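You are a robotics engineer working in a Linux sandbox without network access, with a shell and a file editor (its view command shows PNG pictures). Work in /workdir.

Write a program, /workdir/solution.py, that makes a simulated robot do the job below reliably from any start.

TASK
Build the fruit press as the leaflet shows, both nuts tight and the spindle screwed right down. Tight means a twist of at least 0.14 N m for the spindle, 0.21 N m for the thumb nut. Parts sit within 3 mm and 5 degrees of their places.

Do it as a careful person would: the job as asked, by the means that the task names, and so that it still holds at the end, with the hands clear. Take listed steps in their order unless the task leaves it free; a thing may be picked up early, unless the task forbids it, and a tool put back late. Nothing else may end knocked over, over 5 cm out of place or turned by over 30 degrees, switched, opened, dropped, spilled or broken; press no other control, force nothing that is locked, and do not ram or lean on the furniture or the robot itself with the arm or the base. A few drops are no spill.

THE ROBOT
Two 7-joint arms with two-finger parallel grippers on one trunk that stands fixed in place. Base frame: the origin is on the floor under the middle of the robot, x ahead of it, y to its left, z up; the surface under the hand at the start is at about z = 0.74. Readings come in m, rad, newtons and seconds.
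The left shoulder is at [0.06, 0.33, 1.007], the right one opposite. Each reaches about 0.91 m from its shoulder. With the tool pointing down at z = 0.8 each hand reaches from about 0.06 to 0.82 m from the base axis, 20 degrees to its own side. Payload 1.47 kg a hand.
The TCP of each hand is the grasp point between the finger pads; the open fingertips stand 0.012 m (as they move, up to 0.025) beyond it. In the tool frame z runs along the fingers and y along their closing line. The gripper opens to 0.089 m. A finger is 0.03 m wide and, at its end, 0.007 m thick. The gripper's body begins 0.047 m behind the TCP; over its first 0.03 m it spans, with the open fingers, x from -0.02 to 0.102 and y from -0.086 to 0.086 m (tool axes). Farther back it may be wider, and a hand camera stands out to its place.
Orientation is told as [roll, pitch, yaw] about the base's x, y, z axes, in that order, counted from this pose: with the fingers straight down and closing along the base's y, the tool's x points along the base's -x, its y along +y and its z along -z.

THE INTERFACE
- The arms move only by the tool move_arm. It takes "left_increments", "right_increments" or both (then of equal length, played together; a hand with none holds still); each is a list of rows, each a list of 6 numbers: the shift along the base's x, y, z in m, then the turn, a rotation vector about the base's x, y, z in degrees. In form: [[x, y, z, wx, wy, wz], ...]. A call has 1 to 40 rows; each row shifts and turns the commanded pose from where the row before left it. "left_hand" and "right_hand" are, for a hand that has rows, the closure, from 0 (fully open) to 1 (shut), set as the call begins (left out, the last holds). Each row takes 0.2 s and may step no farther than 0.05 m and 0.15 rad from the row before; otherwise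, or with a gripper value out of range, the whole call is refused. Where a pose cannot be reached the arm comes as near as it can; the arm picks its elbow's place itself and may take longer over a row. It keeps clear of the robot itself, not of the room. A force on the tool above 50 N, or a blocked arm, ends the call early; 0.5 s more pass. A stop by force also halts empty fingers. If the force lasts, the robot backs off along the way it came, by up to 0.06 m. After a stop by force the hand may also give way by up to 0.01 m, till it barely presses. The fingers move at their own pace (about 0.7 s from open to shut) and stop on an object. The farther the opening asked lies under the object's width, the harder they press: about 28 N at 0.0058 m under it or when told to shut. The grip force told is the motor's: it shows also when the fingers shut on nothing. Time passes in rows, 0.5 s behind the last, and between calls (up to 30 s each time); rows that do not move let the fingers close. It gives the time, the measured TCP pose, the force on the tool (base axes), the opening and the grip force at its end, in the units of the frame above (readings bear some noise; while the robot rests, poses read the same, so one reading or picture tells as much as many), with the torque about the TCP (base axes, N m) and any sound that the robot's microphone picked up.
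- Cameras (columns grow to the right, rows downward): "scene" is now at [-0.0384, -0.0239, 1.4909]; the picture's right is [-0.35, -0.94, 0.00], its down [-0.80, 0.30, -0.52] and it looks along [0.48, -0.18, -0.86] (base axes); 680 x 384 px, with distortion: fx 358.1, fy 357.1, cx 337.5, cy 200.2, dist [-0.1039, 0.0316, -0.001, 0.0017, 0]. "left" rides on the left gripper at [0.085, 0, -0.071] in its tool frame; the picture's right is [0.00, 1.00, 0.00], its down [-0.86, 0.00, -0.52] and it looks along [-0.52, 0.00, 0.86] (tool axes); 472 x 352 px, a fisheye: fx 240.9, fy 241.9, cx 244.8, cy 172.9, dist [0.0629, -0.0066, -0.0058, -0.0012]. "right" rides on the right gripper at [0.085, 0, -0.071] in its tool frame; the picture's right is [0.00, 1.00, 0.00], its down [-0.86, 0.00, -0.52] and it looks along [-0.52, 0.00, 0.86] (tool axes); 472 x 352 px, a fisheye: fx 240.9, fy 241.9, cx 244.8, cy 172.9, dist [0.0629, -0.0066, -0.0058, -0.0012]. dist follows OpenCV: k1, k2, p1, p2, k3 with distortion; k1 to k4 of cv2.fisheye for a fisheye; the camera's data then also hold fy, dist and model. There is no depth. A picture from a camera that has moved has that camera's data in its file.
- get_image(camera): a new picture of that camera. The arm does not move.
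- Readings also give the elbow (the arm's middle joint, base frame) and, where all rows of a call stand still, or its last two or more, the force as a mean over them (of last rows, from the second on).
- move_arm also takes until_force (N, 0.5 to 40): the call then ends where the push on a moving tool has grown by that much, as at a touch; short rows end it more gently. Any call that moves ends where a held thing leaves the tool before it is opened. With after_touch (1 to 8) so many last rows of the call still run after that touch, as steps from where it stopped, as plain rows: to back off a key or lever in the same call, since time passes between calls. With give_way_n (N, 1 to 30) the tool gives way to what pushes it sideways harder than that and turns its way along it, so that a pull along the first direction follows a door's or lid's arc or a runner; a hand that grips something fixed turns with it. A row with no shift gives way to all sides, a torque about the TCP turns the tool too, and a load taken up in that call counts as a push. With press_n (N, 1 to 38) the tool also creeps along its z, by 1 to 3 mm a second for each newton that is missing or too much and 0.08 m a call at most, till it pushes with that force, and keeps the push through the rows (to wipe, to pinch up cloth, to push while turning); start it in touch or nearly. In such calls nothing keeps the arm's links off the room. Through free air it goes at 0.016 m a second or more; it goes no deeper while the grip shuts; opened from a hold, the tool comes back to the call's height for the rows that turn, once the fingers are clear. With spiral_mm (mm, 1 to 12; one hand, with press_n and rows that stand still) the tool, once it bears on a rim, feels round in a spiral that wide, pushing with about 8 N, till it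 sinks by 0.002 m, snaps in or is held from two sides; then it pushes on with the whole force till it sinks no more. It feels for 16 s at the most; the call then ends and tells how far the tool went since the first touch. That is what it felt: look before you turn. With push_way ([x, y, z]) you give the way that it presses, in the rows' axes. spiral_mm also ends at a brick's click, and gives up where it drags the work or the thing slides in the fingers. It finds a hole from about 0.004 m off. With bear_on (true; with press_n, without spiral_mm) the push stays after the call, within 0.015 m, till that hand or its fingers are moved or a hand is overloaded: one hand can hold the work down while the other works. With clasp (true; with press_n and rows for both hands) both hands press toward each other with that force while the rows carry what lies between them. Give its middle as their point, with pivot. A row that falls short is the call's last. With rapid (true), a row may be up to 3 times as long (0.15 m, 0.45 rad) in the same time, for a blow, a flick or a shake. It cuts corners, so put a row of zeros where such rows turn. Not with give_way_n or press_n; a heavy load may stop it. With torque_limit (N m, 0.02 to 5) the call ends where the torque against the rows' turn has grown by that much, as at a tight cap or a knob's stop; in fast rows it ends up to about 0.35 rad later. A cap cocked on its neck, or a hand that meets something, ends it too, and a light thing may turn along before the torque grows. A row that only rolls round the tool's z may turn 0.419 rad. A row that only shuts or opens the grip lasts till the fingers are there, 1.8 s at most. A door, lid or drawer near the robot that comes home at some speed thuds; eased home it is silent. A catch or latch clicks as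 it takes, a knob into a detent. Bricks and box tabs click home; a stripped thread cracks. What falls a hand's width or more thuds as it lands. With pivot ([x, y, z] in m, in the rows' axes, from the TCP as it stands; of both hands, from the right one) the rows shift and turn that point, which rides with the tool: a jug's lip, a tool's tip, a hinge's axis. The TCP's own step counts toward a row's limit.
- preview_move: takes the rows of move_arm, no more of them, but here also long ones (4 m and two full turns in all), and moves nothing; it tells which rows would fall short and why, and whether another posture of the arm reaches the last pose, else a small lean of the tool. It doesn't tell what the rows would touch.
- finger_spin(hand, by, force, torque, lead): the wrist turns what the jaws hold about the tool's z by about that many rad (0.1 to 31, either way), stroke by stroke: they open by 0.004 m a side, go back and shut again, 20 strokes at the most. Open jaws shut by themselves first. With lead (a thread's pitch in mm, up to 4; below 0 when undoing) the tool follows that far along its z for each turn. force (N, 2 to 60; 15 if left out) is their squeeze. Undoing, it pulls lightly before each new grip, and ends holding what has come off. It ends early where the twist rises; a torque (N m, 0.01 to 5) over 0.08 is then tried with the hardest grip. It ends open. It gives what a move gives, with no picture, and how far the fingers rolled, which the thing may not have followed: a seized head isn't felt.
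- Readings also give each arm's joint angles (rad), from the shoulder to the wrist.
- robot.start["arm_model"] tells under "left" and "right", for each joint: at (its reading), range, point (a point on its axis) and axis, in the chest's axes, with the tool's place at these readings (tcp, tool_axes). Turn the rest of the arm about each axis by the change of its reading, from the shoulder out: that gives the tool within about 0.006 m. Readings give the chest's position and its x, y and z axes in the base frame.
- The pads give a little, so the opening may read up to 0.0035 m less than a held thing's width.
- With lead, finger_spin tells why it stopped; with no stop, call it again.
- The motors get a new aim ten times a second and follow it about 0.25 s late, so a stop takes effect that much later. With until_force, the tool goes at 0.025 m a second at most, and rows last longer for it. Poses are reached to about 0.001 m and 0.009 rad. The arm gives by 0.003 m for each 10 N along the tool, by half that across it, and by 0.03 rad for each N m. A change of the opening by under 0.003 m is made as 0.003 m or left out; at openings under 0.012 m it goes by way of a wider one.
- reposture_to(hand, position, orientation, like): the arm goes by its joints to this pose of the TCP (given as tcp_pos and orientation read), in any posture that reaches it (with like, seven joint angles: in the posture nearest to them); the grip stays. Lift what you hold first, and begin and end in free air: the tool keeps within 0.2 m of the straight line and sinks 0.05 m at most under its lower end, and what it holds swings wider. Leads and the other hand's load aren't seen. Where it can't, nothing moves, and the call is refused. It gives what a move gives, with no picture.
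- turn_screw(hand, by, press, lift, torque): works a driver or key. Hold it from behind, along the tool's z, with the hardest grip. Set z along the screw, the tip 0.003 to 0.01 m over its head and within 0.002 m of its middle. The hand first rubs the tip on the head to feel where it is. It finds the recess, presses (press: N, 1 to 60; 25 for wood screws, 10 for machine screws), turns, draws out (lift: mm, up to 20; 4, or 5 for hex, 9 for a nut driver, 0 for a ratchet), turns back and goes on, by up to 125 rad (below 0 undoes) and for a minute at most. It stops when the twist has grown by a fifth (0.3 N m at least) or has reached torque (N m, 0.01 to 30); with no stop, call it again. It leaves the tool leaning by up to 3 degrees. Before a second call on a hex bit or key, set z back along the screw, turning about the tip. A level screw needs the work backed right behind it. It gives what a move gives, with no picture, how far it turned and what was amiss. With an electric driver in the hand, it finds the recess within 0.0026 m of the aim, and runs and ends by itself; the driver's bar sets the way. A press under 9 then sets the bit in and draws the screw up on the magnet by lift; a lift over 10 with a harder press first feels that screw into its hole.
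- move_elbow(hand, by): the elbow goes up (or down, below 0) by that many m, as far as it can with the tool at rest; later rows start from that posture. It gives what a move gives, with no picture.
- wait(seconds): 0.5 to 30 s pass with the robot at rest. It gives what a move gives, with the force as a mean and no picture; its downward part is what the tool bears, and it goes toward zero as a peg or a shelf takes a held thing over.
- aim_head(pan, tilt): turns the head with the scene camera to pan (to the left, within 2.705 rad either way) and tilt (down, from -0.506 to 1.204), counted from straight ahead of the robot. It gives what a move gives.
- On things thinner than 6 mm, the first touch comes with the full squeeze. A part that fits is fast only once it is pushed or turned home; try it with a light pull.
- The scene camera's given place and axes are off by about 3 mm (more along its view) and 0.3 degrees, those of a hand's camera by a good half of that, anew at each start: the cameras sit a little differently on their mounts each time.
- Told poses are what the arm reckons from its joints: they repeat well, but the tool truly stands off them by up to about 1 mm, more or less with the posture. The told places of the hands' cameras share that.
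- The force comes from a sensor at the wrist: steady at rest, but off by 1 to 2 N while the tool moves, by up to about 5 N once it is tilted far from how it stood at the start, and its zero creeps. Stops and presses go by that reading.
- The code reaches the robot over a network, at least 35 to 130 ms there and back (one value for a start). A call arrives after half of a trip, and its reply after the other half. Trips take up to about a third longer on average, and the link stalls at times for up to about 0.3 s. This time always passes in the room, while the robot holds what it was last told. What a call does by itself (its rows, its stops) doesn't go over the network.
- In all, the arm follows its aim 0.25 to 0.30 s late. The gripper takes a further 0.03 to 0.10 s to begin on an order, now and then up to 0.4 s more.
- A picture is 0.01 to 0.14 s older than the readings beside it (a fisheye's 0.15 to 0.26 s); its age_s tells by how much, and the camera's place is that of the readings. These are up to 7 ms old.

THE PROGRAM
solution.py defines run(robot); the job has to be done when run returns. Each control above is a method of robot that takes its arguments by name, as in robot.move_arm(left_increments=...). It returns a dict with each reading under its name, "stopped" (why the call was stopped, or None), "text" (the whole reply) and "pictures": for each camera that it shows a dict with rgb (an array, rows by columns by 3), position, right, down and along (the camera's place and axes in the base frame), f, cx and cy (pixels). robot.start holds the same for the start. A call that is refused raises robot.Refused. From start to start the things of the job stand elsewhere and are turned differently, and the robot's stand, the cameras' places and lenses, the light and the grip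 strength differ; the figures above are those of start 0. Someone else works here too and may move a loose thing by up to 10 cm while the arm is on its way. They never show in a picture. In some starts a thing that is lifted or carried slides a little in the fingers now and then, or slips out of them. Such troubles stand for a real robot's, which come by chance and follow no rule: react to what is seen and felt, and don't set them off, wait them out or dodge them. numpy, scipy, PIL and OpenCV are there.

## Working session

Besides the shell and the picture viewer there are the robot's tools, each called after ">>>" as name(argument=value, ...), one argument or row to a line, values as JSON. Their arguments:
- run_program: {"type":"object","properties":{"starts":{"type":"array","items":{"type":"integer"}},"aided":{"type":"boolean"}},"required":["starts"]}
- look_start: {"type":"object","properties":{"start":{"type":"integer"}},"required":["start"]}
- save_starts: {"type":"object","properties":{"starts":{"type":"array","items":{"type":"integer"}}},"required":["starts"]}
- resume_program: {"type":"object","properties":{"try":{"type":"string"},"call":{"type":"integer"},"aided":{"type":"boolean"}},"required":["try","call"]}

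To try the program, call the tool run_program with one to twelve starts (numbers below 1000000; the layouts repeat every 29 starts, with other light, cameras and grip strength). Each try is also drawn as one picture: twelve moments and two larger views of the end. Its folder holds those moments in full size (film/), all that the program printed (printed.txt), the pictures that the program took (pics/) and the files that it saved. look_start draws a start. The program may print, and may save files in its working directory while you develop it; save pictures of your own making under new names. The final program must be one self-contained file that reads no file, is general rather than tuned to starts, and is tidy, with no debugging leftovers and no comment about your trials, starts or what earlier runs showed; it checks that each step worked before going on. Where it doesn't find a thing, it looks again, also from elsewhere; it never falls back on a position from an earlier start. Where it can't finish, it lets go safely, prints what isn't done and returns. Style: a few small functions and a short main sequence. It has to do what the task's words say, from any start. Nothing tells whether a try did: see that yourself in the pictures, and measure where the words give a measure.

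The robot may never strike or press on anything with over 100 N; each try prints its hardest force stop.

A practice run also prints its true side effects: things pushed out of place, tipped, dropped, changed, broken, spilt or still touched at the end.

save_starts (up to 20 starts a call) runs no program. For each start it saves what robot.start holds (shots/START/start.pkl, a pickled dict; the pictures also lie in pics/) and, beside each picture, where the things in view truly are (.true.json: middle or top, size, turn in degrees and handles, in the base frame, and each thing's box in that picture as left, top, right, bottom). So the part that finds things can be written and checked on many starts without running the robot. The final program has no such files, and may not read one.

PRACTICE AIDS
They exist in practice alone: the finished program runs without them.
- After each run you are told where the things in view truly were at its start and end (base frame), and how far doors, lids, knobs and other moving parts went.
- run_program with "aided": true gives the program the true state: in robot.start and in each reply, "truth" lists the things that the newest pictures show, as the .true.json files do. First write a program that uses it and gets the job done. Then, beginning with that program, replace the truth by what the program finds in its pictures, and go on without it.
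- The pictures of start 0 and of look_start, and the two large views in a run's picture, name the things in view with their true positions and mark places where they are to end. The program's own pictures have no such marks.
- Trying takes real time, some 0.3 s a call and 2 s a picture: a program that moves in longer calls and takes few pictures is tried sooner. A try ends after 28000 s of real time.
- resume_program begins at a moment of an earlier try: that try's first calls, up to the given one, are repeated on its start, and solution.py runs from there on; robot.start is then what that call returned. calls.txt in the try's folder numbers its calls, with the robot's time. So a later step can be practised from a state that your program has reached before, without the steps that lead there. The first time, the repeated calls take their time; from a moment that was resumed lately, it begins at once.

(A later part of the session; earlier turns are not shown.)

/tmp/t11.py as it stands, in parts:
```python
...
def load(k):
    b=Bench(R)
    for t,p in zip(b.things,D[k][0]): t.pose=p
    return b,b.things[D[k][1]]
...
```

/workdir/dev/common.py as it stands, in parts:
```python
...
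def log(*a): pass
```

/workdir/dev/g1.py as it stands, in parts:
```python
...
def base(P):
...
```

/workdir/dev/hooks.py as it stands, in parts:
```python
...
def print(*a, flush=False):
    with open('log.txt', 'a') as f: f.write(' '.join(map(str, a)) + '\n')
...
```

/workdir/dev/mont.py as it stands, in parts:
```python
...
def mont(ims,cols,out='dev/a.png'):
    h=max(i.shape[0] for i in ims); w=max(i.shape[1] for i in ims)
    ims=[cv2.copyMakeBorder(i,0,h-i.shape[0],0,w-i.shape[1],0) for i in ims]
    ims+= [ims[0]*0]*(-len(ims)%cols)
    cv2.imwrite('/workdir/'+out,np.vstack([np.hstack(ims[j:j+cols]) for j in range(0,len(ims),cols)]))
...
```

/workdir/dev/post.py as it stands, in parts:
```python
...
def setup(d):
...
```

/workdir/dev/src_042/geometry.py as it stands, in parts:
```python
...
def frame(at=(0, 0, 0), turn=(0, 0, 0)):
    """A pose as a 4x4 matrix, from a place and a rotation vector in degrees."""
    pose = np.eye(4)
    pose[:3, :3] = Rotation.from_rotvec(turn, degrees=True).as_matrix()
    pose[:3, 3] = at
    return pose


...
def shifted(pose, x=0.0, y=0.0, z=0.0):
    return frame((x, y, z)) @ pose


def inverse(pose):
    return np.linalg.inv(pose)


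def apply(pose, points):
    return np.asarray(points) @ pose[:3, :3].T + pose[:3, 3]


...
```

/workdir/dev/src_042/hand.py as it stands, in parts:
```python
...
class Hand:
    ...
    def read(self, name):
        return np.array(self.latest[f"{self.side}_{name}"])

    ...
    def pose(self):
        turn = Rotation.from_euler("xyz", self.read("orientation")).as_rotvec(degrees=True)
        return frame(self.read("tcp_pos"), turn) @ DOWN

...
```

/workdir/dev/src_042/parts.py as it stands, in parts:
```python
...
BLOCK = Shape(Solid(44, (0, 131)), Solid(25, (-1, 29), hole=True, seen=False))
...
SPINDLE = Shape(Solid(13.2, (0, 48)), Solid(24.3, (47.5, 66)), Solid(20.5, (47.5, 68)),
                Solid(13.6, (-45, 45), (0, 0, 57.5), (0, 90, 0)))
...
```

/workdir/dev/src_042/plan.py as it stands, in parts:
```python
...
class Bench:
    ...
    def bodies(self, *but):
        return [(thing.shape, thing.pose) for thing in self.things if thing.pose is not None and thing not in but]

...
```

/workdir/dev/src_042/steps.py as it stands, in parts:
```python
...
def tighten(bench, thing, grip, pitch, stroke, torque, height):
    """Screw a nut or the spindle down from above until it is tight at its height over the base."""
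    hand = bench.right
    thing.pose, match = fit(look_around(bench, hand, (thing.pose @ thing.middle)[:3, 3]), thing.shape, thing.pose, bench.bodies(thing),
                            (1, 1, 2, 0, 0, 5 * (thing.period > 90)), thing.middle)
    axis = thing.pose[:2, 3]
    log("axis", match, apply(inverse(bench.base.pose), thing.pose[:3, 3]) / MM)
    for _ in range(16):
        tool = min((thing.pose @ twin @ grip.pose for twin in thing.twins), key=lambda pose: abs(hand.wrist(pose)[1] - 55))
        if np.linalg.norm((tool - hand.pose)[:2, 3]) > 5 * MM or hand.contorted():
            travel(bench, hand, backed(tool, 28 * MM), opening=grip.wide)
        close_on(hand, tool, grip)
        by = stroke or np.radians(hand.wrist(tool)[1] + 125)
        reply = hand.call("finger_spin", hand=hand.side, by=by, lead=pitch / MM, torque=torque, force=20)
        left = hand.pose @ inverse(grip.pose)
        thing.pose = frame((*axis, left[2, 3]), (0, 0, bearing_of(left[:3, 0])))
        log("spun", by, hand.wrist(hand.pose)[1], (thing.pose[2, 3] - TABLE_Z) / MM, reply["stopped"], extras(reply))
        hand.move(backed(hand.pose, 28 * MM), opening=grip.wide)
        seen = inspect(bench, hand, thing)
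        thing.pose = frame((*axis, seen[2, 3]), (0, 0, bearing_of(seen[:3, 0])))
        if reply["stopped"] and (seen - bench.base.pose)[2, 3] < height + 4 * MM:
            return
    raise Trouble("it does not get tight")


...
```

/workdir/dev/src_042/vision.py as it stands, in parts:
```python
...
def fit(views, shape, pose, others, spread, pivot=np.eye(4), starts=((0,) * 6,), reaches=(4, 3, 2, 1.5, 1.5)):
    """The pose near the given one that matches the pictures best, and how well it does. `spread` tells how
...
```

>>> run_program(
  starts=[124,125,126,127,128,129,130,131,132,133,134,135],
)

```text
start 124: the program ran to its end; ended at 1894 s after 836 calls; force stops 0; side effects: none; picture: runs/042_start124/film.png
truly, at the start (base frame, m): stave middle [0.608, 0.104, 0.801], turned -104.0 degrees; stave middle [0.67, 0.054, 0.801], turned -104.0 degrees; stave middle [0.583, 0.005, 0.801], turned -104.0 degrees; stave middle [0.653, -0.012, 0.801], turned -104.0 degrees; stave middle [0.687, 0.119, 0.801], turned -104.0 degrees; stave middle [0.592, 0.038, 0.801], turned -104.0 degrees; stave middle [0.645, -0.045, 0.801], turned -104.0 degrees; stave middle [0.575, -0.028, 0.801], turned -104.0 degrees; stave middle [0.678, 0.086, 0.801], turned -104.0 degrees; stave middle [0.617, 0.137, 0.801], turned -104.0 degrees; stave middle [0.661, 0.021, 0.801], turned -104.0 degrees; stave middle [0.6, 0.071, 0.801], turned -104.0 degrees; black hoop middle [0.412, 0.172, 0.749], turned 90.0 degrees; red top hoop middle [0.656, -0.306, 0.75], turned 98.0 degrees; pressing plate middle [0.549, -0.689, 0.761], turned -158.0 degrees; pressing block middle [0.375, -0.659, 0.806], turned -1.0 degrees
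truly, at the end (base frame, m): stave middle [0.488, -0.122, 0.829], turned -149.0 degrees; stave middle [0.467, -0.198, 0.829], turned -60.0 degrees; stave middle [0.487, -0.218, 0.829], turned 150.0 degrees; stave middle [0.57, -0.17, 0.829], turned -90.0 degrees; stave middle [0.515, -0.115, 0.829], turned -179.0 degrees; stave middle [0.542, -0.217, 0.829], turned -149.0 degrees; stave middle [0.515, -0.225, 0.829], turned -180.0 degrees; stave middle [0.467, -0.143, 0.829], turned -121.0 degrees; stave middle [0.562, -0.143, 0.829], turned -60.0 degrees; stave middle [0.46, -0.17, 0.829], turned -90.0 degrees; stave middle [0.562, -0.197, 0.829], turned -120.0 degrees; stave middle [0.542, -0.122, 0.829], turned 150.0 degrees; black hoop middle [0.514, -0.17, 0.799], turned 179.0 degrees; red top hoop middle [0.516, -0.17, 0.877], turned -179.0 degrees; pressing plate middle [0.515, -0.17, 0.795], turned -114.0 degrees; pressing block middle [0.516, -0.17, 0.854], turned 53.0 degrees
stave: it has slipped out of the fingers

start 125: the program ran to its end; ended at 1919 s after 906 calls; force stops 0; side effects: none; picture: runs/042_start125/film.png
truly, at the start (base frame, m): stave middle [0.475, 0.198, 0.801], turned -107.0 degrees; stave middle [0.533, 0.144, 0.801], turned -107.0 degrees; stave middle [0.444, 0.1, 0.801], turned -107.0 degrees; stave middle [0.513, 0.079, 0.801], turned -107.0 degrees; stave middle [0.554, 0.209, 0.801], turned -107.0 degrees; stave middle [0.454, 0.133, 0.801], turned -107.0 degrees; stave middle [0.503, 0.047, 0.801], turned -107.0 degrees; stave middle [0.434, 0.068, 0.801], turned -107.0 degrees; stave middle [0.543, 0.176, 0.801], turned -107.0 degrees; stave middle [0.485, 0.23, 0.801], turned -107.0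 degrees; stave middle [0.523, 0.111, 0.801], turned -107.0 degrees; stave middle [0.465, 0.165, 0.801], turned -107.0 degrees; black hoop middle [0.302, 0.175, 0.749], turned -90.0 degrees; red top hoop middle [0.501, -0.348, 0.75], turned 163.0 degrees; pressing plate middle [0.304, -0.587, 0.761], turned -92.0 degrees; pressing block middle [0.543, -0.483, 0.806], turned -90.0 degrees
truly, at the end (base frame, m): stave middle [0.47, -0.12, 0.829], turned -90.0 degrees; stave middle [0.443, -0.072, 0.829], turned 150.0 degrees; stave middle [0.368, -0.147, 0.829], turned 120.0 degrees; stave middle [0.387, -0.073, 0.829], turned -150.0 degrees; stave middle [0.415, -0.175, 0.829], turned 180.0 degrees; stave middle [0.36, -0.12, 0.829], turned 90.0 degrees; stave middle [0.463, -0.147, 0.829], turned -121.0 degrees; stave middle [0.388, -0.168, 0.829], turned 150.0 degrees; stave middle [0.463, -0.092, 0.829], turned -60.0 degrees; stave middle [0.367, -0.092, 0.829], turned -121.0 degrees; stave middle [0.443, -0.168, 0.829], turned -151.0 degrees; black hoop middle [0.416, -0.12, 0.799], turned 1.0 degrees; red top hoop middle [0.416, -0.119, 0.877], turned -180.0 degrees; pressing plate middle [0.416, -0.119, 0.795], turned -16.0 degrees; pressing block middle [0.416, -0.119, 0.854], turned -45.0 degrees; crossbar middle [0.416, -0.119, 0.932], turned 90.0 degrees
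black hoop: it has slipped out of the fingers
black hoop: it has slipped out of the fingers
black hoop: it is not where it was
black hoop: it has slipped out of the fingers
crossbar: it has slipped out of the fingers

start 126: the program ran to its end; ended at 1821 s after 808 calls; force stops 0; side effects: none; picture: runs/042_start126/film.png
truly, at the start (base frame, m): stave middle [0.496, 0.151, 0.801], turned -85.0 degrees; stave middle [0.571, 0.123, 0.801], turned -85.0 degrees; stave middle [0.505, 0.049, 0.801], turned -85.0 degrees; stave middle [0.576, 0.055, 0.801], turned -85.0 degrees; stave middle [0.565, 0.191, 0.801], turned -85.0 degrees; stave middle [0.502, 0.083, 0.801], turned -85.0 degrees; stave middle [0.579, 0.021, 0.801], turned -85.0 degrees; stave middle [0.507, 0.015, 0.801], turned -85.0 degrees; stave middle [0.568, 0.157, 0.801], turned -85.0 degrees; stave middle [0.494, 0.185, 0.801], turned -85.0 degrees; stave middle [0.574, 0.089, 0.801], turned -85.0 degrees; stave middle [0.499, 0.117, 0.801], turned -85.0 degrees; black hoop middle [0.352, 0.143, 0.749], turned 103.0 degrees; red top hoop middle [0.553, -0.439, 0.75], turned -7.0 degrees; pressing plate middle [0.648, -0.608, 0.761], turned 130.0 degrees; pressing block middle [0.47, -0.64, 0.806], turned -54.0 degrees
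truly, at the end (base frame, m): stave middle [0.52, -0.17, 0.829], turned -90.0 degrees; stave middle [0.493, -0.218, 0.829], turned -149.0 degrees; stave middle [0.417, -0.198, 0.829], turned 121.0 degrees; stave middle [0.513, -0.142, 0.829], turned 119.0 degrees; stave middle [0.492, -0.123, 0.829], turned -30.0 degrees; stave middle [0.41, -0.17, 0.829], turned 91.0 degrees; stave middle [0.465, -0.225, 0.829], turned -1.0 degrees; stave middle [0.438, -0.217, 0.829], turned 150.0 degrees; stave middle [0.437, -0.122, 0.829], turned -150.0 degrees; stave middle [0.465, -0.115, 0.829], turned 0.0 degrees; stave middle [0.513, -0.197, 0.829], turned -119.0 degrees; stave middle [0.418, -0.142, 0.829], turned 61.0 degrees; black hoop middle [0.466, -0.169, 0.799], turned 0.0 degrees; red top hoop middle [0.466, -0.17, 0.877], turned 0.0 degrees; pressing plate middle [0.465, -0.17, 0.795], turned 175.0 degrees; pressing block middle [0.465, -0.17, 0.854], turned -10.0 degrees
stave: it has slipped out of the fingers
stave: it has slipped out of the fingers

start 127: the program ran to its end; ended at 1851 s after 843 calls; force stops 0; side effects: none; picture: runs/042_start127/film.png
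truly, at the start (base frame, m): stave middle [0.5, 0.121, 0.801], turned -95.0 degrees; stave middle [0.568, 0.081, 0.801], turned -95.0 degrees; stave middle [0.49, 0.02, 0.801], turned -95.0 degrees; stave middle [0.562, 0.013, 0.801], turned -95.0 degrees; stave middle [0.574, 0.149, 0.801], turned -95.0 degrees; stave middle [0.494, 0.054, 0.801], turned -95.0 degrees; stave middle [0.559, -0.021, 0.801], turned -95.0 degrees; stave middle [0.487, -0.014, 0.801], turned -95.0 degrees; stave middle [0.571, 0.115, 0.801], turned -95.0 degrees; stave middle [0.503, 0.155, 0.801], turned -95.0 degrees; stave middle [0.565, 0.047, 0.801], turned -95.0 degrees; stave middle [0.497, 0.088, 0.801], turned -95.0 degrees; black hoop middle [0.366, 0.139, 0.749], turned -87.0 degrees; red top hoop middle [0.541, -0.458, 0.75], turned 0.0 degrees; pressing plate middle [0.485, -0.627, 0.761], turned 139.0 degrees; pressing block middle [0.607, -0.612, 0.806], turned -52.0 degrees
truly, at the end (base frame, m): stave middle [0.513, -0.143, 0.829], turned 120.0 degrees; stave middle [0.493, -0.122, 0.829], turned 150.0 degrees; stave middle [0.418, -0.197, 0.829], turned 120.0 degrees; stave middle [0.438, -0.123, 0.829], turned -149.0 degrees; stave middle [0.465, -0.115, 0.829], turned 0.0 degrees; stave middle [0.411, -0.17, 0.829], turned -90.0 degrees; stave middle [0.513, -0.197, 0.829], turned -120.0 degrees; stave middle [0.438, -0.217, 0.829], turned -30.0 degrees; stave middle [0.52, -0.17, 0.829], turned -91.0 degrees; stave middle [0.465, -0.225, 0.829], turned -1.0 degrees; stave middle [0.492, -0.217, 0.829], turned -149.0 degrees; stave middle [0.417, -0.143, 0.829], turned 60.0 degrees; black hoop middle [0.466, -0.169, 0.799], turned 179.0 degrees; red top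 hoop middle [0.466, -0.172, 0.877], turned 1.0 degrees; pressing plate middle [0.464, -0.171, 0.795], turned -179.0 degrees; pressing block middle [0.464, -0.171, 0.854], turned -2.0 degrees
stave: it has slipped out of the fingers

start 128: the program ran to its end; ended at 1824 s after 849 calls; force stops 0; side effects: none; picture: runs/042_start128/film.png
truly, at the start (base frame, m): stave middle [0.464, 0.032, 0.801], turned -67.0 degrees; stave middle [0.543, 0.029, 0.801], turned -67.0 degrees; stave middle [0.504, -0.061, 0.801], turned -67.0 degrees; stave middle [0.57, -0.033, 0.801], turned -67.0 degrees; stave middle [0.516, 0.092, 0.801], turned -67.0 degrees; stave middle [0.49, -0.03, 0.801], turned -67.0 degrees; stave middle [0.583, -0.064, 0.801], turned -67.0 degrees; stave middle [0.517, -0.093, 0.801], turned -67.0 degrees; stave middle [0.53, 0.061, 0.801], turned -67.0 degrees; stave middle [0.45, 0.064, 0.801], turned -67.0 degrees; stave middle [0.557, -0.002, 0.801], turned -67.0 degrees; stave middle [0.477, 0.001, 0.801], turned -67.0 degrees; black hoop middle [0.315, 0.172, 0.749], turned 85.0 degrees; red top hoop middle [0.525, -0.442, 0.75], turned -153.0 degrees; pressing plate middle [0.482, -0.633, 0.761], turned 121.0 degrees; pressing block middle [0.593, -0.618, 0.806], turned -30.0 degrees
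truly, at the end (base frame, m): stave middle [0.387, -0.122, 0.829], turned 31.0 degrees; stave middle [0.442, -0.123, 0.829], turned 150.0 degrees; stave middle [0.388, -0.217, 0.829], turned 150.0 degrees; stave middle [0.463, -0.143, 0.829], turned 120.0 degrees; stave middle [0.415, -0.115, 0.829], turned 0.0 degrees; stave middle [0.368, -0.198, 0.829], turned 119.0 degrees; stave middle [0.415, -0.225, 0.829], turned -1.0 degrees; stave middle [0.36, -0.17, 0.829], turned -90.0 degrees; stave middle [0.47, -0.17, 0.829], turned -90.0 degrees; stave middle [0.442, -0.217, 0.829], turned -150.0 degrees; stave middle [0.462, -0.198, 0.829], turned -120.0 degrees; stave middle [0.367, -0.142, 0.829], turned 60.0 degrees; black hoop middle [0.415, -0.17, 0.799], turned 0.0 degrees; red top hoop middle [0.415, -0.171, 0.877], turned 180.0 degrees; pressing plate middle [0.413, -0.171, 0.795], turned -180.0 degrees; pressing block middle [0.413, -0.17, 0.854], turned 30.0 degrees

start 129: the program ran to its end; ended at 1784 s after 815 calls; force stops 0; side effects: none; picture: runs/042_start129/film.png
truly, at the start (base frame, m): stave middle [0.545, 0.172, 0.801], turned -109.0 degrees; stave middle [0.602, 0.116, 0.801], turned -109.0 degrees; stave middle [0.512, 0.076, 0.801], turned -109.0 degrees; stave middle [0.58, 0.052, 0.801], turned -109.0 degrees; stave middle [0.624, 0.181, 0.801], turned -109.0 degrees; stave middle [0.523, 0.108, 0.801], turned -109.0 degrees; stave middle [0.569, 0.02, 0.801], turned -109.0 degrees; stave middle [0.501, 0.043, 0.801], turned -109.0 degrees; stave middle [0.613, 0.148, 0.801], turned -109.0 degrees; stave middle [0.556, 0.204, 0.801], turned -109.0 degrees; stave middle [0.591, 0.084, 0.801],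 turned -109.0 degrees; stave middle [0.534, 0.14, 0.801], turned -109.0 degrees; black hoop middle [0.363, 0.114, 0.749], turned -72.0 degrees; red top hoop middle [0.556, -0.295, 0.75], turned 82.0 degrees; pressing plate middle [0.436, -0.526, 0.761], turned -90.0 degrees; pressing block middle [0.532, -0.526, 0.806], turned -119.0 degrees
truly, at the end (base frame, m): stave middle [0.493, -0.168, 0.829], turned -150.0 degrees; stave middle [0.513, -0.147, 0.829], turned 60.0 degrees; stave middle [0.417, -0.148, 0.829], turned 120.0 degrees; stave middle [0.465, -0.065, 0.829], turned -180.0 degrees; stave middle [0.41, -0.12, 0.829], turned 90.0 degrees; stave middle [0.465, -0.175, 0.829], turned 180.0 degrees; stave middle [0.437, -0.168, 0.829], turned 150.0 degrees; stave middle [0.513, -0.093, 0.829], turned -60.0 degrees; stave middle [0.492, -0.073, 0.829], turned 150.0 degrees; stave middle [0.438, -0.072, 0.829], turned 30.0 degrees; stave middle [0.418, -0.093, 0.829], turned 60.0 degrees; black hoop middle [0.465, -0.121, 0.799], turned 180.0 degrees; red top hoop middle [0.465, -0.12, 0.877], turned 180.0 degrees; pressing block middle [0.466, -0.121, 0.854], turned -60.0 degrees; crossbar middle [0.465, -0.119, 0.932], turned 90.0 degrees; spindle middle [0.465, -0.119, 0.956], turned 91.0 degrees
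plate: it has slipped out of the fingers
stave: it has slipped out of the fingers

start 130: the program ran to its end; ended at 1996 s after 931 calls; force stops 0; side effects: none; picture: runs/042_start130/film.png
truly, at the start (base frame, m): stave middle [0.668, 0.18, 0.801], turned -83.0 degrees; stave middle [0.744, 0.155, 0.801], turned -83.0 degrees; stave middle [0.681, 0.078, 0.801], turned -83.0 degrees; stave middle [0.752, 0.087, 0.801], turned -83.0 degrees; stave middle [0.735, 0.222, 0.801], turned -83.0 degrees; stave middle [0.677, 0.112, 0.801], turned -83.0 degrees; stave middle [0.757, 0.054, 0.801], turned -83.0 degrees; stave middle [0.685, 0.045, 0.801], turned -83.0 degrees; stave middle [0.739, 0.189, 0.801], turned -83.0 degrees; stave middle [0.664, 0.213, 0.801], turned -83.0 degrees; stave middle [0.748, 0.121, 0.801], turned -83.0 degrees; stave middle [0.672, 0.146, 0.801], turned -83.0 degrees; black hoop middle [0.52, 0.033, 0.749], turned -90.0 degrees; red top hoop middle [0.677, -0.39, 0.75], turned -141.0 degrees; pressing plate middle [0.86, -0.531, 0.761], turned -15.0 degrees; pressing block middle [0.709, -0.694, 0.806], turned 127.0 degrees
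truly, at the end (base frame, m): stave middle [0.663, -0.142, 0.829], turned -60.0 degrees; stave middle [0.662, -0.197, 0.829], turned 60.0 degrees; stave middle [0.561, -0.17, 0.829], turned -90.0 degrees; stave middle [0.567, -0.197, 0.829], turned -60.0 degrees; stave middle [0.615, -0.115, 0.829], turned 0.0 degrees; stave middle [0.568, -0.143, 0.829], turned 60.0 degrees; stave middle [0.588, -0.217, 0.829], turned 150.0 degrees; stave middle [0.615, -0.224, 0.829], turned -180.0 degrees; stave middle [0.67, -0.169, 0.829], turned -91.0 degrees; stave middle [0.643, -0.217, 0.829], turned 30.0 degrees; stave middle [0.588, -0.122, 0.829], turned 30.0 degrees; black hoop middle [0.615, -0.169, 0.799], turned 180.0 degrees; red top hoop middle [0.616, -0.17, 0.877], turned 180.0 degrees; pressing plate middle [0.616, -0.17, 0.795], turned 16.0 degrees; pressing block middle [0.616, -0.17, 0.854], turned 173.0 degrees; crossbar middle [0.615, -0.169, 0.932], turned -90.0 degrees

start 131: the program ran to its end; ended at 1657 s after 781 calls; force stops 0; side effects: none; picture: runs/042_start131/film.png
truly, at the start (base frame, m): stave middle [0.522, 0.073, 0.801], turned -90.0 degrees; stave middle [0.595, 0.04, 0.801], turned -90.0 degrees; stave middle [0.523, -0.029, 0.801], turned -90.0 degrees; stave middle [0.595, -0.028, 0.801], turned -90.0 degrees; stave middle [0.594, 0.108, 0.801], turned -90.0 degrees; stave middle [0.523, 0.005, 0.801], turned -90.0 degrees; stave middle [0.595, -0.062, 0.801], turned -90.0 degrees; stave middle [0.523, -0.063, 0.801], turned -90.0 degrees; stave middle [0.594, 0.074, 0.801], turned -90.0 degrees; stave middle [0.522, 0.107, 0.801], turned -90.0 degrees; stave middle [0.595, 0.006, 0.801], turned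 -90.0 degrees; stave middle [0.523, 0.039, 0.801], turned -90.0 degrees; black hoop middle [0.472, 0.224, 0.749], turned -180.0 degrees; red top hoop middle [0.528, -0.442, 0.75], turned -87.0 degrees; pressing plate middle [0.433, -0.636, 0.761], turned -55.0 degrees; pressing block middle [0.606, -0.61, 0.806], turned -4.0 degrees
truly, at the end (base frame, m): stave middle [0.513, -0.193, 0.829], turned 119.0 degrees; stave middle [0.492, -0.173, 0.829], turned 150.0 degrees; stave middle [0.417, -0.248, 0.829], turned 120.0 degrees; stave middle [0.438, -0.173, 0.829], turned -150.0 degrees; stave middle [0.465, -0.165, 0.829], turned 0.0 degrees; stave middle [0.41, -0.22, 0.829], turned 90.0 degrees; stave middle [0.513, -0.247, 0.829], turned -119.0 degrees; stave middle [0.438, -0.267, 0.829], turned 150.0 degrees; stave middle [0.52, -0.22, 0.829], turned -90.0 degrees; stave middle [0.465, -0.275, 0.829], turned 0.0 degrees; stave middle [0.493, -0.268, 0.829], turned -149.0 degrees; stave middle [0.418, -0.192, 0.829], turned 59.0 degrees; black hoop middle [0.466, -0.22, 0.799], turned 0.0 degrees; red top hoop middle [0.466, -0.221, 0.877], turned 1.0 degrees; pressing plate middle [0.466, -0.22, 0.795], turned 3.0 degrees; pressing block middle [0.466, -0.22, 0.854], turned 40.0 degrees

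start 132: the program ran to its end; ended at 1701 s after 779 calls; force stops 0; side effects: none; picture: runs/042_start132/film.png
truly, at the start (base frame, m): stave middle [0.507, -0.015, 0.801], turned -72.0 degrees; stave middle [0.586, -0.026, 0.801], turned -72.0 degrees; stave middle [0.538, -0.112, 0.801], turned -72.0 degrees; stave middle [0.606, -0.09, 0.801], turned -72.0 degrees; stave middle [0.565, 0.039, 0.801], turned -72.0 degrees; stave middle [0.527, -0.08, 0.801], turned -72.0 degrees; stave middle [0.617, -0.123, 0.801], turned -72.0 degrees; stave middle [0.548, -0.145, 0.801], turned -72.0 degrees; stave middle [0.575, 0.007, 0.801], turned -72.0 degrees; stave middle [0.496, 0.017, 0.801], turned -72.0 degrees; stave middle [0.596, -0.058, 0.801], turned -72.0 degrees; stave middle [0.517, -0.048, 0.801], turned -72.0 degrees; black hoop middle [0.37, 0.138, 0.749], turned 93.0 degrees; red top hoop middle [0.591, -0.539, 0.75], turned -92.0 degrees; pressing plate middle [0.432, -0.672, 0.761], turned -127.0 degrees; pressing block middle [0.704, -0.686, 0.806], turned 17.0 degrees
truly, at the end (base frame, m): stave middle [0.438, -0.222, 0.829], turned 30.0 degrees; stave middle [0.493, -0.222, 0.829], turned 150.0 degrees; stave middle [0.417, -0.298, 0.829], turned 121.0 degrees; stave middle [0.513, -0.242, 0.829], turned 119.0 degrees; stave middle [0.465, -0.215, 0.829], turned 0.0 degrees; stave middle [0.41, -0.27, 0.829], turned 90.0 degrees; stave middle [0.465, -0.325, 0.829], turned 0.0 degrees; stave middle [0.438, -0.317, 0.829], turned 150.0 degrees; stave middle [0.52, -0.27, 0.829], turned -90.0 degrees; stave middle [0.493, -0.317, 0.829], turned -149.0 degrees; stave middle [0.513, -0.297, 0.829], turned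 -119.0 degrees; stave middle [0.417, -0.242, 0.829], turned 60.0 degrees; black hoop middle [0.465, -0.27, 0.799], turned 0.0 degrees; red top hoop middle [0.465, -0.269, 0.877], turned 0.0 degrees; pressing plate middle [0.466, -0.27, 0.795], turned -66.0 degrees; pressing block middle [0.466, -0.27, 0.854], turned 62.0 degrees

start 133: the program ran to its end; ended at 2120 s after 970 calls; force stops 0; side effects: none; picture: runs/042_start133/film.png
truly, at the start (base frame, m): stave middle [0.656, 0.124, 0.801], turned -70.0 degrees; stave middle [0.735, 0.117, 0.801], turned -70.0 degrees; stave middle [0.691, 0.028, 0.801], turned -70.0 degrees; stave middle [0.759, 0.053, 0.801], turned -70.0 degrees; stave middle [0.712, 0.181, 0.801], turned -70.0 degrees; stave middle [0.68, 0.06, 0.801], turned -70.0 degrees; stave middle [0.771, 0.021, 0.801], turned -70.0 degrees; stave middle [0.703, -0.003, 0.801], turned -70.0 degrees; stave middle [0.724, 0.149, 0.801], turned -70.0 degrees; stave middle [0.644, 0.156, 0.801], turned -70.0 degrees; stave middle [0.747, 0.085, 0.801], turned -70.0 degrees; stave middle [0.668, 0.092, 0.801], turned -70.0 degrees; black hoop middle [0.487, 0.054, 0.749], turned -85.0 degrees; red top hoop middle [0.723, -0.465, 0.75], turned -111.0 degrees; pressing plate middle [0.516, -0.674, 0.761], turned 74.0 degrees; pressing block middle [0.691, -0.649, 0.806], turned -115.0 degrees
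truly, at the end (base frame, m): stave middle [0.663, -0.143, 0.829], turned -60.0 degrees; stave middle [0.56, -0.17, 0.829], turned -91.0 degrees; stave middle [0.568, -0.197, 0.829], turned -60.0 degrees; stave middle [0.615, -0.225, 0.829], turned 0.0 degrees; stave middle [0.642, -0.217, 0.829], turned 30.0 degrees; stave middle [0.588, -0.217, 0.829], turned -29.0 degrees; stave middle [0.568, -0.143, 0.829], turned -120.0 degrees; stave middle [0.67, -0.169, 0.829], turned -90.0 degrees; stave middle [0.615, -0.115, 0.829], turned 0.0 degrees; stave middle [0.588, -0.122, 0.829], turned 30.0 degrees; stave middle [0.663, -0.197, 0.829], turned 60.0 degrees; black hoop middle [0.616, -0.171, 0.799], turned 1.0 degrees; red top hoop middle [0.616, -0.17, 0.876], turned 0.0 degrees; pressing block middle [0.617, -0.168, 0.854], turned -70.0 degrees; crossbar middle [0.615, -0.17, 0.932], turned 90.0 degrees; spindle middle [0.615, -0.17, 0.956], turned -151.0 degrees
black hoop: it has slid too far in the fingers

start 134: the program ran to its end; ended at 1919 s after 854 calls; force stops 0; side effects: none; picture: runs/042_start134/film.png
truly, at the start (base frame, m): stave middle [0.572, 0.185, 0.801], turned -97.0 degrees; stave middle [0.639, 0.142, 0.801], turned -97.0 degrees; stave middle [0.56, 0.083, 0.801], turned -97.0 degrees; stave middle [0.631, 0.075, 0.801], turned -97.0 degrees; stave middle [0.648, 0.21, 0.801], turned -97.0 degrees; stave middle [0.564, 0.117, 0.801], turned -97.0 degrees; stave middle [0.627, 0.041, 0.801], turned -97.0 degrees; stave middle [0.556, 0.05, 0.801], turned -97.0 degrees; stave middle [0.643, 0.176, 0.801], turned -97.0 degrees; stave middle [0.576, 0.219, 0.801], turned -97.0 degrees; stave middle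 [0.635, 0.109, 0.801], turned -97.0 degrees; stave middle [0.568, 0.151, 0.801], turned -97.0 degrees; black hoop middle [0.386, 0.11, 0.749], turned -86.0 degrees; red top hoop middle [0.607, -0.356, 0.75], turned -174.0 degrees; pressing plate middle [0.64, -0.516, 0.761], turned 161.0 degrees; pressing block middle [0.528, -0.603, 0.806], turned 165.0 degrees
truly, at the end (base frame, m): stave middle [0.563, -0.142, 0.829], turned -60.0 degrees; stave middle [0.467, -0.143, 0.829], turned 60.0 degrees; stave middle [0.57, -0.17, 0.829], turned -90.0 degrees; stave middle [0.467, -0.197, 0.829], turned -60.0 degrees; stave middle [0.543, -0.122, 0.829], turned -30.0 degrees; stave middle [0.563, -0.198, 0.829], turned -120.0 degrees; stave middle [0.543, -0.218, 0.829], turned -149.0 degrees; stave middle [0.515, -0.115, 0.829], turned 0.0 degrees; stave middle [0.488, -0.122, 0.829], turned 30.0 degrees; stave middle [0.515, -0.225, 0.829], turned -180.0 degrees; stave middle [0.46, -0.17, 0.829], turned -90.0 degrees; stave middle [0.488, -0.217, 0.829], turned -30.0 degrees; black hoop middle [0.515, -0.17, 0.799], turned -179.0 degrees; red top hoop middle [0.516, -0.17, 0.877], turned -180.0 degrees; pressing plate middle [0.515, -0.169, 0.795], turned 179.0 degrees; pressing block middle [0.516, -0.169, 0.854], turned -151.0 degrees
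plate: it has slipped out of the fingers
stave: it has slipped out of the fingers
stave: it has slipped out of the fingers

start 135: the program ran to its end; ended at 2199 s after 915 calls; force stops 0; side effects: none; picture: runs/042_start135/film.png
truly, at the start (base frame, m): stave middle [0.487, 0.194, 0.801], turned -81.0 degrees; stave middle [0.564, 0.171, 0.801], turned -81.0 degrees; stave middle [0.503, 0.093, 0.801], turned -81.0 degrees; stave middle [0.574, 0.104, 0.801], turned -81.0 degrees; stave middle [0.554, 0.239, 0.801], turned -81.0 degrees; stave middle [0.498, 0.127, 0.801], turned -81.0 degrees; stave middle [0.579, 0.071, 0.801], turned -81.0 degrees; stave middle [0.508, 0.06, 0.801], turned -81.0 degrees; stave middle [0.559, 0.205, 0.801], turned -81.0 degrees; stave middle [0.482, 0.228, 0.801], turned -81.0 degrees; stave middle [0.569, 0.138, 0.801], turned -81.0 degrees; stave middle [0.493, 0.161, 0.801], turned -81.0 degrees; black hoop middle [0.338, 0.15, 0.749], turned -82.0 degrees; red top hoop middle [0.537, -0.348, 0.75], turned -121.0 degrees; pressing plate middle [0.6, -0.611, 0.761], turned -96.0 degrees; pressing block middle [0.542, -0.494, 0.806], turned -96.0 degrees
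truly, at the end (base frame, m): stave middle [0.513, -0.092, 0.829], turned 120.0 degrees; stave middle [0.438, -0.072, 0.829], turned 31.0 degrees; stave middle [0.411, -0.12, 0.829], turned 90.0 degrees; stave middle [0.52, -0.12, 0.829], turned -90.0 degrees; stave middle [0.513, -0.147, 0.829], turned 60.0 degrees; stave middle [0.418, -0.093, 0.829], turned 60.0 degrees; stave middle [0.465, -0.175, 0.829], turned 180.0 degrees; stave middle [0.418, -0.148, 0.829], turned 120.0 degrees; stave middle [0.493, -0.168, 0.829], turned 30.0 degrees; stave middle [0.465, -0.065, 0.829], turned 2.0 degrees; stave middle [0.438, -0.168, 0.829], turned 149.0 degrees; stave middle [0.493, -0.073, 0.829], turned 150.0 degrees; black hoop middle [0.465, -0.119, 0.799], turned 179.0 degrees; red top hoop middle [0.467, -0.121, 0.877], turned 179.0 degrees; pressing plate middle [0.465, -0.12, 0.795], turned -36.0 degrees; pressing block middle [0.466, -0.12, 0.854], turned -50.0 degrees
stave: it has slipped out of the fingers
stave: it has slipped out of the fingers
stave: the grip has failed
stave: the grip has failed
stave: it is not as it was left
```

```bash
cd /workdir; cmp solution.py dev/final_042.py && echo same; ls runs/042_start124/film; python -c "
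from PIL import Image; print(Image.open('runs/042_start124/film.png').size)
import glob
for f in sorted(glob.glob('runs/042_start124/film/*'))[-3:]: print(f, Image.open(f).size if f.endswith('png') else '')"; cat dev/mont.py
```

```text
same
00_0s.png
01_35s.png
02_103s.png
03_181s.png
04_281s.png
05_427s.png
06_596s.png
07_823s.png
08_1080s.png
09_1386s.png
10_1698s.png
11_1894s.png
(1280, 1000)
runs/042_start124/film/09_1386s.png (640, 400)
runs/042_start124/film/10_1698s.png (640, 400)
runs/042_start124/film/11_1894s.png (640, 400)
import sys,pickle,cv2,numpy as np
def mont(ims,cols,out='dev/a.png'):
    h=max(i.shape[0] for i in ims); w=max(i.shape[1] for i in ims)
    ims=[cv2.copyMakeBorder(i,0,h-i.shape[0],0,w-i.shape[1],0) for i in ims]
    ims+= [ims[0]*0]*(-len(ims)%cols)
    cv2.imwrite('/workdir/'+out,np.vstack([np.hstack(ims[j:j+cols]) for j in range(0,len(ims),cols)]))
def load(run,n): return pickle.load(open(f'/workdir/runs/{run}/{n}.pkl','rb'))['pic']
if __name__=='__main__':
    run,cols,scale=sys.argv[1],int(sys.argv[2]),float(sys.argv[3])
    ims=[]
    for n in sys.argv[4:]:
        im=np.clip(load(run,n)['rgb'][:,:,::-1]*1.3,0,255).astype(np.uint8)
        im=cv2.resize(im,None,fx=scale,fy=scale,interpolation=cv2.INTER_CUBIC)
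        cv2.putText(im,n,(5,20),0,0.6,(0,255,255),1); ims.append(im)
    mont(ims,cols)
```

View /workdir/runs/042_start135/film.png

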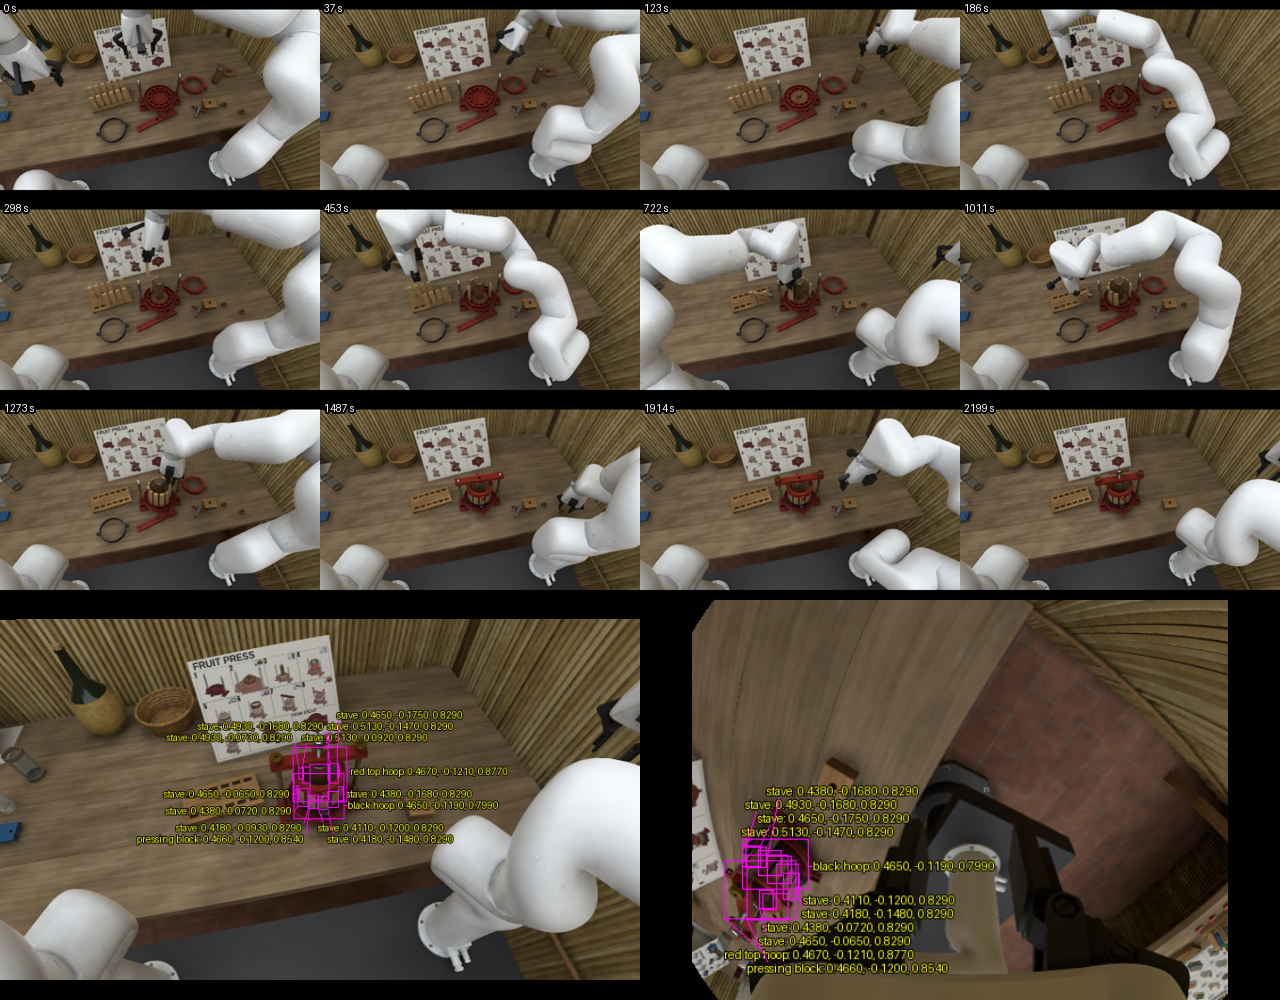

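```bash
cd /workdir/dev; cat > e9.py <<'E'
from post import *
ims=[]
for d in sorted(glob.glob('../runs/%s_*'%sys.argv[1])):
    V,b,m=setup(d); B=b.base.pose
    b.red_hoop.pose=shifted(B,z=0.126); b.bar.pose=B@frame((0,0,0.184),(0,0,90))
    for n,s in zip(b.nuts,(-1,1)): n.pose=B@frame((0,s*0.1,0.2))
    near=[v for v in V[-14:] if np.linalg.norm(v.pose[:3,3]-apply(B,(0,0,0.2)))<0.3]
    sp=max((fit(near[-1:],SPINDLE,B@frame((0,0,0.182),(0,0,a)),b.bodies(),(1,1,3,0.3,0.3,5)) for a in range(0,180,10)),key=lambda f:f[1])
    out=['spindle %s %.2f'%(((inverse(B)@sp[0])[:3,3]*1000-(0,0,182)).round(1),sp[1])]
    for t in (b.bar,*b.nuts):
        p,mm=fit(near,t.shape,t.pose,b.bodies(t),(1,1,2,0.3,0.3,0.5),t.middle); out.append('%s %s %.2f'%(t.name[-3:],((p-t.pose)[:3,3]*1000).round(1),mm))
    calls=open(d+'/calls.txt').read()
    print(d[-3:],*out,'spins',calls.count('finger_spin'),flush=True)
    im=cv2.imread(sorted(glob.glob(d+'/film/*.png'))[-1])
    red=(im[...,2].astype(int)>1.9*im[...,1].astype(int)+10)&(im[...,2]>60); red[300:]=0; ys,xs=np.nonzero(red); x,y=int(np.median(xs)),int(np.median(ys))
    im=cv2.resize(im[max(0,y-65):y+55,max(0,x-80):x+80],None,fx=2.3,fy=2.3,interpolation=cv2.INTER_CUBIC); im=np.clip(im*1.4,0,255).astype(np.uint8)
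    cv2.putText(im,d[-3:],(3,16),0,0.6,(0,255,255),1); ims.append(im)
mont(ims,4)
E
python e9.py 042
```

```text
124 spindle [-0.3  0.5 -0.7] 0.76 bar [ 0.9 -0.8  0.1] 0.54 nut [0.3 0.6 0.7] 0.71 nut [-0.2 -0.5  0.2] 0.63 spins 12
125 spindle [-0.6  0.5 -0.6] 0.77 bar [0.6 0.6 0.6] 0.56 nut [0.4 0.4 0.8] 0.74 nut [-0.1 -0.3  0.7] 0.64 spins 12
126 spindle [-0.2 -0.9  0.3] 0.68 bar [ 0.6  0.3 -0.4] 0.46 nut [ 0.4 -0.4 -0.2] 0.66 nut [-0.2 -0.5  0.8] 0.67 spins 13
127 spindle [-0.7 -1.6 -1.3] 0.69 bar [ 0.2 -0.6 -0.6] 0.52 nut [ 0.4 -0.1 -0.5] 0.66 nut [-0.1  0.1 -0.1] 0.69 spins 14
128 spindle [-1.1 -1.  -1.2] 0.66 bar [0.2 0.1 0.2] 0.48 nut [0.2 0.6 0.3] 0.67 nut [-0.3  0.1 -0.1] 0.74 spins 15
129 spindle [-0.5  2.  -0.4] 0.71 bar [ 0.   1.1 -1.3] 0.52 nut [0.2 0.1 0.4] 0.72 nut [-0.3  0.   0.2] 0.65 spins 12
130 spindle [-0.1  0.1  0.6] 0.75 bar [-0.1  0.2  0.4] 0.55 nut [-0.4 -0.3  0.5] 0.69 nut [ 0.5 -0.4  1.5] 0.60 spins 13
131 spindle [-1.2  1.8 -0.6] 0.65 bar [0.5 0.3 0.8] 0.45 nut [0.3 1.  1.2] 0.70 nut [ 0.1 -0.4  0.6] 0.44 spins 12
132 spindle [-1.6  0.8 -0.6] 0.71 bar [-0.7 -0.5  0.2] 0.54 nut [-0.1  0.5  0.2] 0.72 nut [ 0.3 -0.9  0.7] 0.53 spins 13
133 spindle [-0.6  0.   0.8] 0.66 bar [-0.4 -0.2 -0.2] 0.53 nut [-0.2  0.4  0.3] 0.68 nut [0.3 0.  0.6] 0.63 spins 13
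134 spindle [-0.5 -0.4 -0. ] 0.74 bar [ 0.1 -0.6 -0.1] 0.51 nut [-0.3 -0.4 -0.1] 0.74 nut [ 0.1 -0.5  0.9] 0.67 spins 12
135 spindle [0.4 1.1 0.1] 0.78 bar [ 0.5  1.  -0.4] 0.54 nut [-0.1 -0.4 -0.4] 0.73 nut [-0.5  0.7 -0.3] 0.65 spins 12
```

View /workdir/dev/a.png

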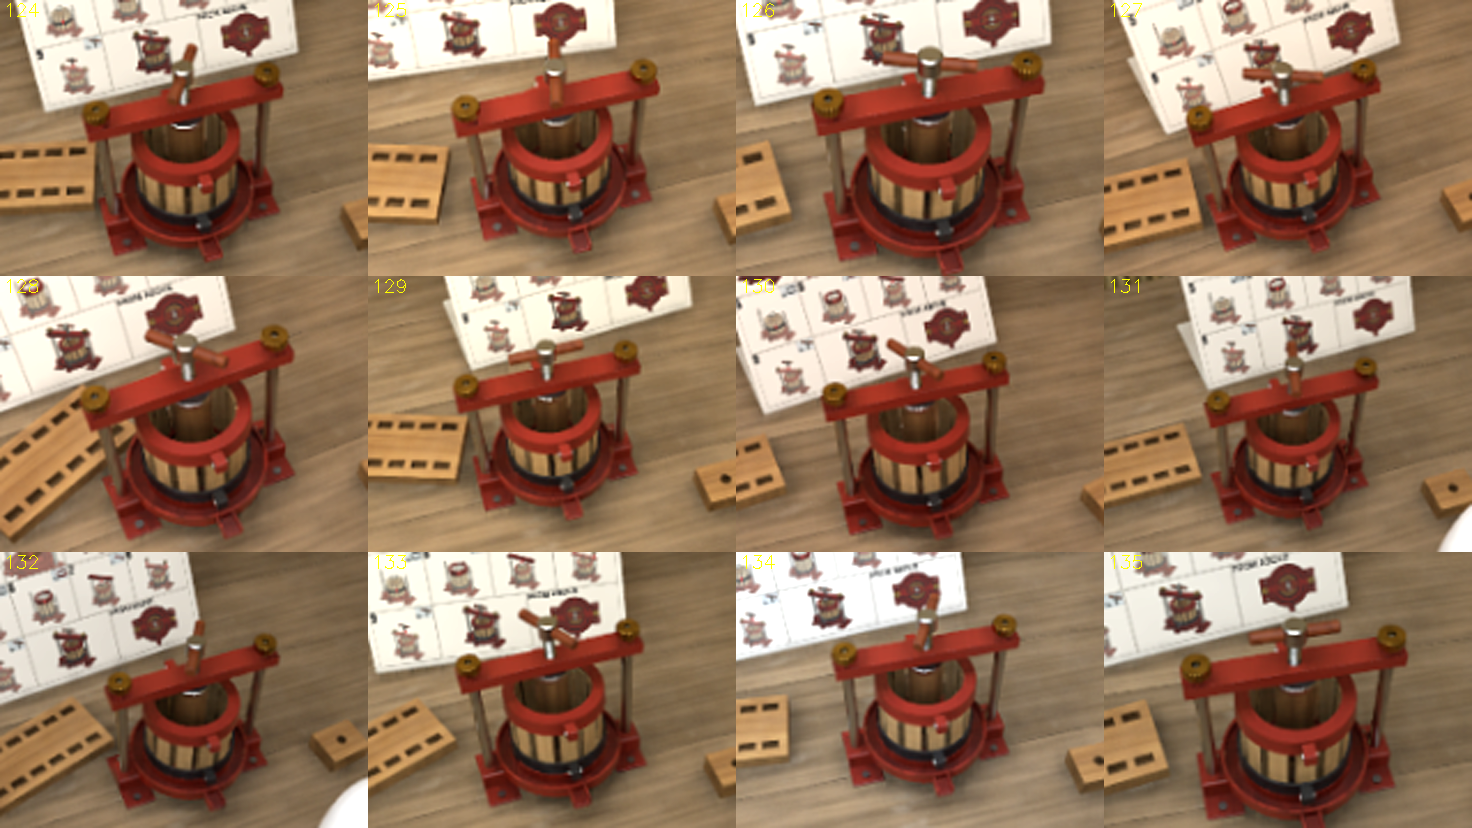

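```bash
cd /workdir/dev; cat > e10.py <<'E'
import sys,glob,pickle,os,numpy as np,re
for d in sorted(sum((glob.glob(f'/workdir/runs/{r}_*') for r in ('030','032','033')),[])):
    if not os.path.exists(d+'/state_survey.pkl'): continue
    b=pickle.load(open(d+'/state_survey.pkl','rb'))['poses'][1][:2,3]
    b=np.round((b-(0.415,-0.12))/0.05)*0.05+(0.415,-0.12)
    marks=[(int(m[1]),m[2]) for m in re.finditer(r'(\d+) +\d+s SAVED (\w+)',open(d+'/log.txt').read())]
    hist={}
    for n in sorted(int(x[:-4]) for x in os.listdir(d+'/v')):
        stage=next((k for i,k in marks if n<=i),'end')
        for t in pickle.load(open(f'{d}/v/{n}.pkl','rb'))['truth'] or []:
            c=np.array(t['centre'])
            for name,z in (('plate',.795),('block',.854),('red',.877)):
                if name in t['name'] and abs(c[2]-z)<0.003 and np.linalg.norm(c[:2]-b)<0.008:
                    o=tuple(int(x) for x in np.round((c[:2]-b)*1000)); h=hist.setdefault(name,[])
                    if not h or h[-1][1]!=o: h.append((stage[:3],o))
    print(d[-11:],' | '.join(k[0]+' '+' '.join('%s%d,%d'%(s,*o) for s,o in (h[0],h[-1])) for k,h in hist.items()))
E
python e10.py
cat > e11.py <<'E'
from post import *
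V,b,m=setup('../runs/042_start133'); B=b.base.pose; print(m,B[:3,3])
for v in V:
    if np.linalg.norm(v.pose[:3,3]-apply(B,(0,0,0.17)))<0.25 and v.n>60:
        p,mm=fit([v],BLOCK,b.block.pose,b.bodies(b.block),(1.5,1.5,0.2,0.5,0.5,0),b.block.middle)
        if mm>0.6: print(v.n,((p@b.block.middle-b.block.pose@b.block.middle)[:2,3]*1000).round(1),'%.2f'%mm,end='; ')
E
python e11.py
```

```text
/030_start0 p pla1,0 blo0,0 | b blo0,0 blo0,0 | r red0,-1 red0,-1
030_start10 p pla1,0 blo-1,0 | b blo0,-1 blo0,-1 | r red2,-1 red2,-1
030_start14 p pla0,-1 blo1,-1 | b blo1,0 blo1,0 | r red1,0 red1,0
030_start15 p pla1,1 blo1,0 | b blo1,0 blo1,0 | r red1,1 red1,1
030_start17 p pla1,1 blo1,0 | b blo1,0 blo1,0 | r red1,1 red1,1
030_start18 p pla2,-1 blo2,0 | b blo2,0 blo2,0 | r red0,0 red0,0
030_start19 p pla0,1 blo-1,0 | b blo-1,0 blo-1,0 | r red0,-1 red0,-1
/030_start2 p pla1,0 pla1,0 | b blo1,1 blo1,1 | r red1,-1 red1,-1
030_start22 p pla2,1 blo2,0 | b blo2,0 blo2,0 | r red1,1 red1,1
030_start25 p pla-1,1 blo0,1 | b blo1,1 blo1,1 | r red1,0 red1,0
/030_start5 p pla2,1 blo0,1 | b blo0,1 blo0,1 | r red-1,1 red-1,1
/030_start8 p pla1,0 blo-1,0 | b blo0,1 blo0,1 | r red0,-1 red0,-1
032_start59 p pla1,1 blo1,0 | b blo2,0 blo2,0 | r red1,0 red1,0
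032_start60 p pla1,1 blo0,0 | b blo0,0 blo0,0
032_start61 p pla1,0 pla1,0 | b blo1,0 blo1,0 | r red0,-1 red0,-1
032_start62 p pla1,1 blo0,1 | b blo1,1 blo1,1 | r red2,0 red2,0
032_start64 p pla0,0 blo1,0 | b blo1,0 blo1,0 | r red0,-1 red0,-1
032_start65 p pla1,1 end-1,0 | b blo0,1 end-1,1
032_start67 p pla1,0 blo0,0 | b blo1,0 blo1,0 | r red2,-1 red2,-1
032_start69 p pla1,0 blo2,0 | b blo2,0 blo2,0 | r red1,-1 red1,-1
032_start70 p pla0,0 pla0,0 | b blo0,0 blo0,0 | r red0,0 red0,0
032_start71 p pla1,0 blo0,0 | b blo0,1 blo0,1 | r red1,1 red1,1
032_start74 p pla2,1 blo1,1 | b blo2,1 blo2,1 | r red1,0 end0,0
032_start86 p pla2,0 blo1,-1 | b blo2,-1 blo2,-1 | r red1,0 red1,0
033_start60 p pla1,0 blo0,-1 | b blo0,-1 blo0,-1 | r red1,0 red1,0
033_start65 p pla1,1 blo1,0 | b blo0,1 blo0,1 | r red1,0 red1,0
033_start72 p pla0,0 blo0,-1 | b blo1,-1 blo1,-1 | r red1,0 red1,0
033_start74 p pla1,1 blo1,0 | b blo1,0 blo1,0 | r red0,1 red0,1
033_start75 p pla2,0 blo1,0 | b blo1,0 blo1,0 | r red1,0 red1,0
033_start78 p pla1,1 blo-1,0 | b blo0,-1 blo0,-1 | r red0,1 red0,1
033_start79 p pla1,0 blo0,1 | b blo1,0 blo1,0 | r red0,1 red0,1
033_start80 p pla1,1 pla1,1 | b blo2,1 blo2,1 | r red0,1 red0,1
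033_start81 p pla1,0 blo0,1 | b blo0,2 blo0,2 | r red0,1 end-1,-1
033_start82 p pla1,1 blo-1,0 | b blo-1,-1 blo-1,-1 | r red2,0 red2,0
033_start84 p pla1,1 blo1,0 | b blo2,1 blo2,1 | r red1,0 red1,0
033_start85 p pla1,1 blo0,0 | b blo0,-1 blo0,-1 | r red2,-1 red2,-1
0.7076722770744842 [ 0.6165 -0.1699  0.7396]
112 [0.9 1. ] 0.63; 188 [-1.1  1.9] 0.61; 313 [0.2 0.1] 0.67; 331 [0.  1.7] 0.84; 338 [0.3 1.4] 0.82; 366 [-0.6 -0.8] 0.76; 384 [0.8 1.1] 0.76; 394 [0.6 1. ] 0.77; 421 [0.5 0.2] 0.64; 438 [0.4 1.7] 0.82; 449 [0.  1.9] 0.84; 621 [0.  1.4] 0.75; 641 [1.1 2. ] 0.75; 649 [1.2 2.5] 0.78; 725 [2.2 1. ] 0.69; 727 [1.2 2.1] 0.76; 729 [0.9 1.4] 0.66; 762 [0.7 0.7] 0.68; 
```

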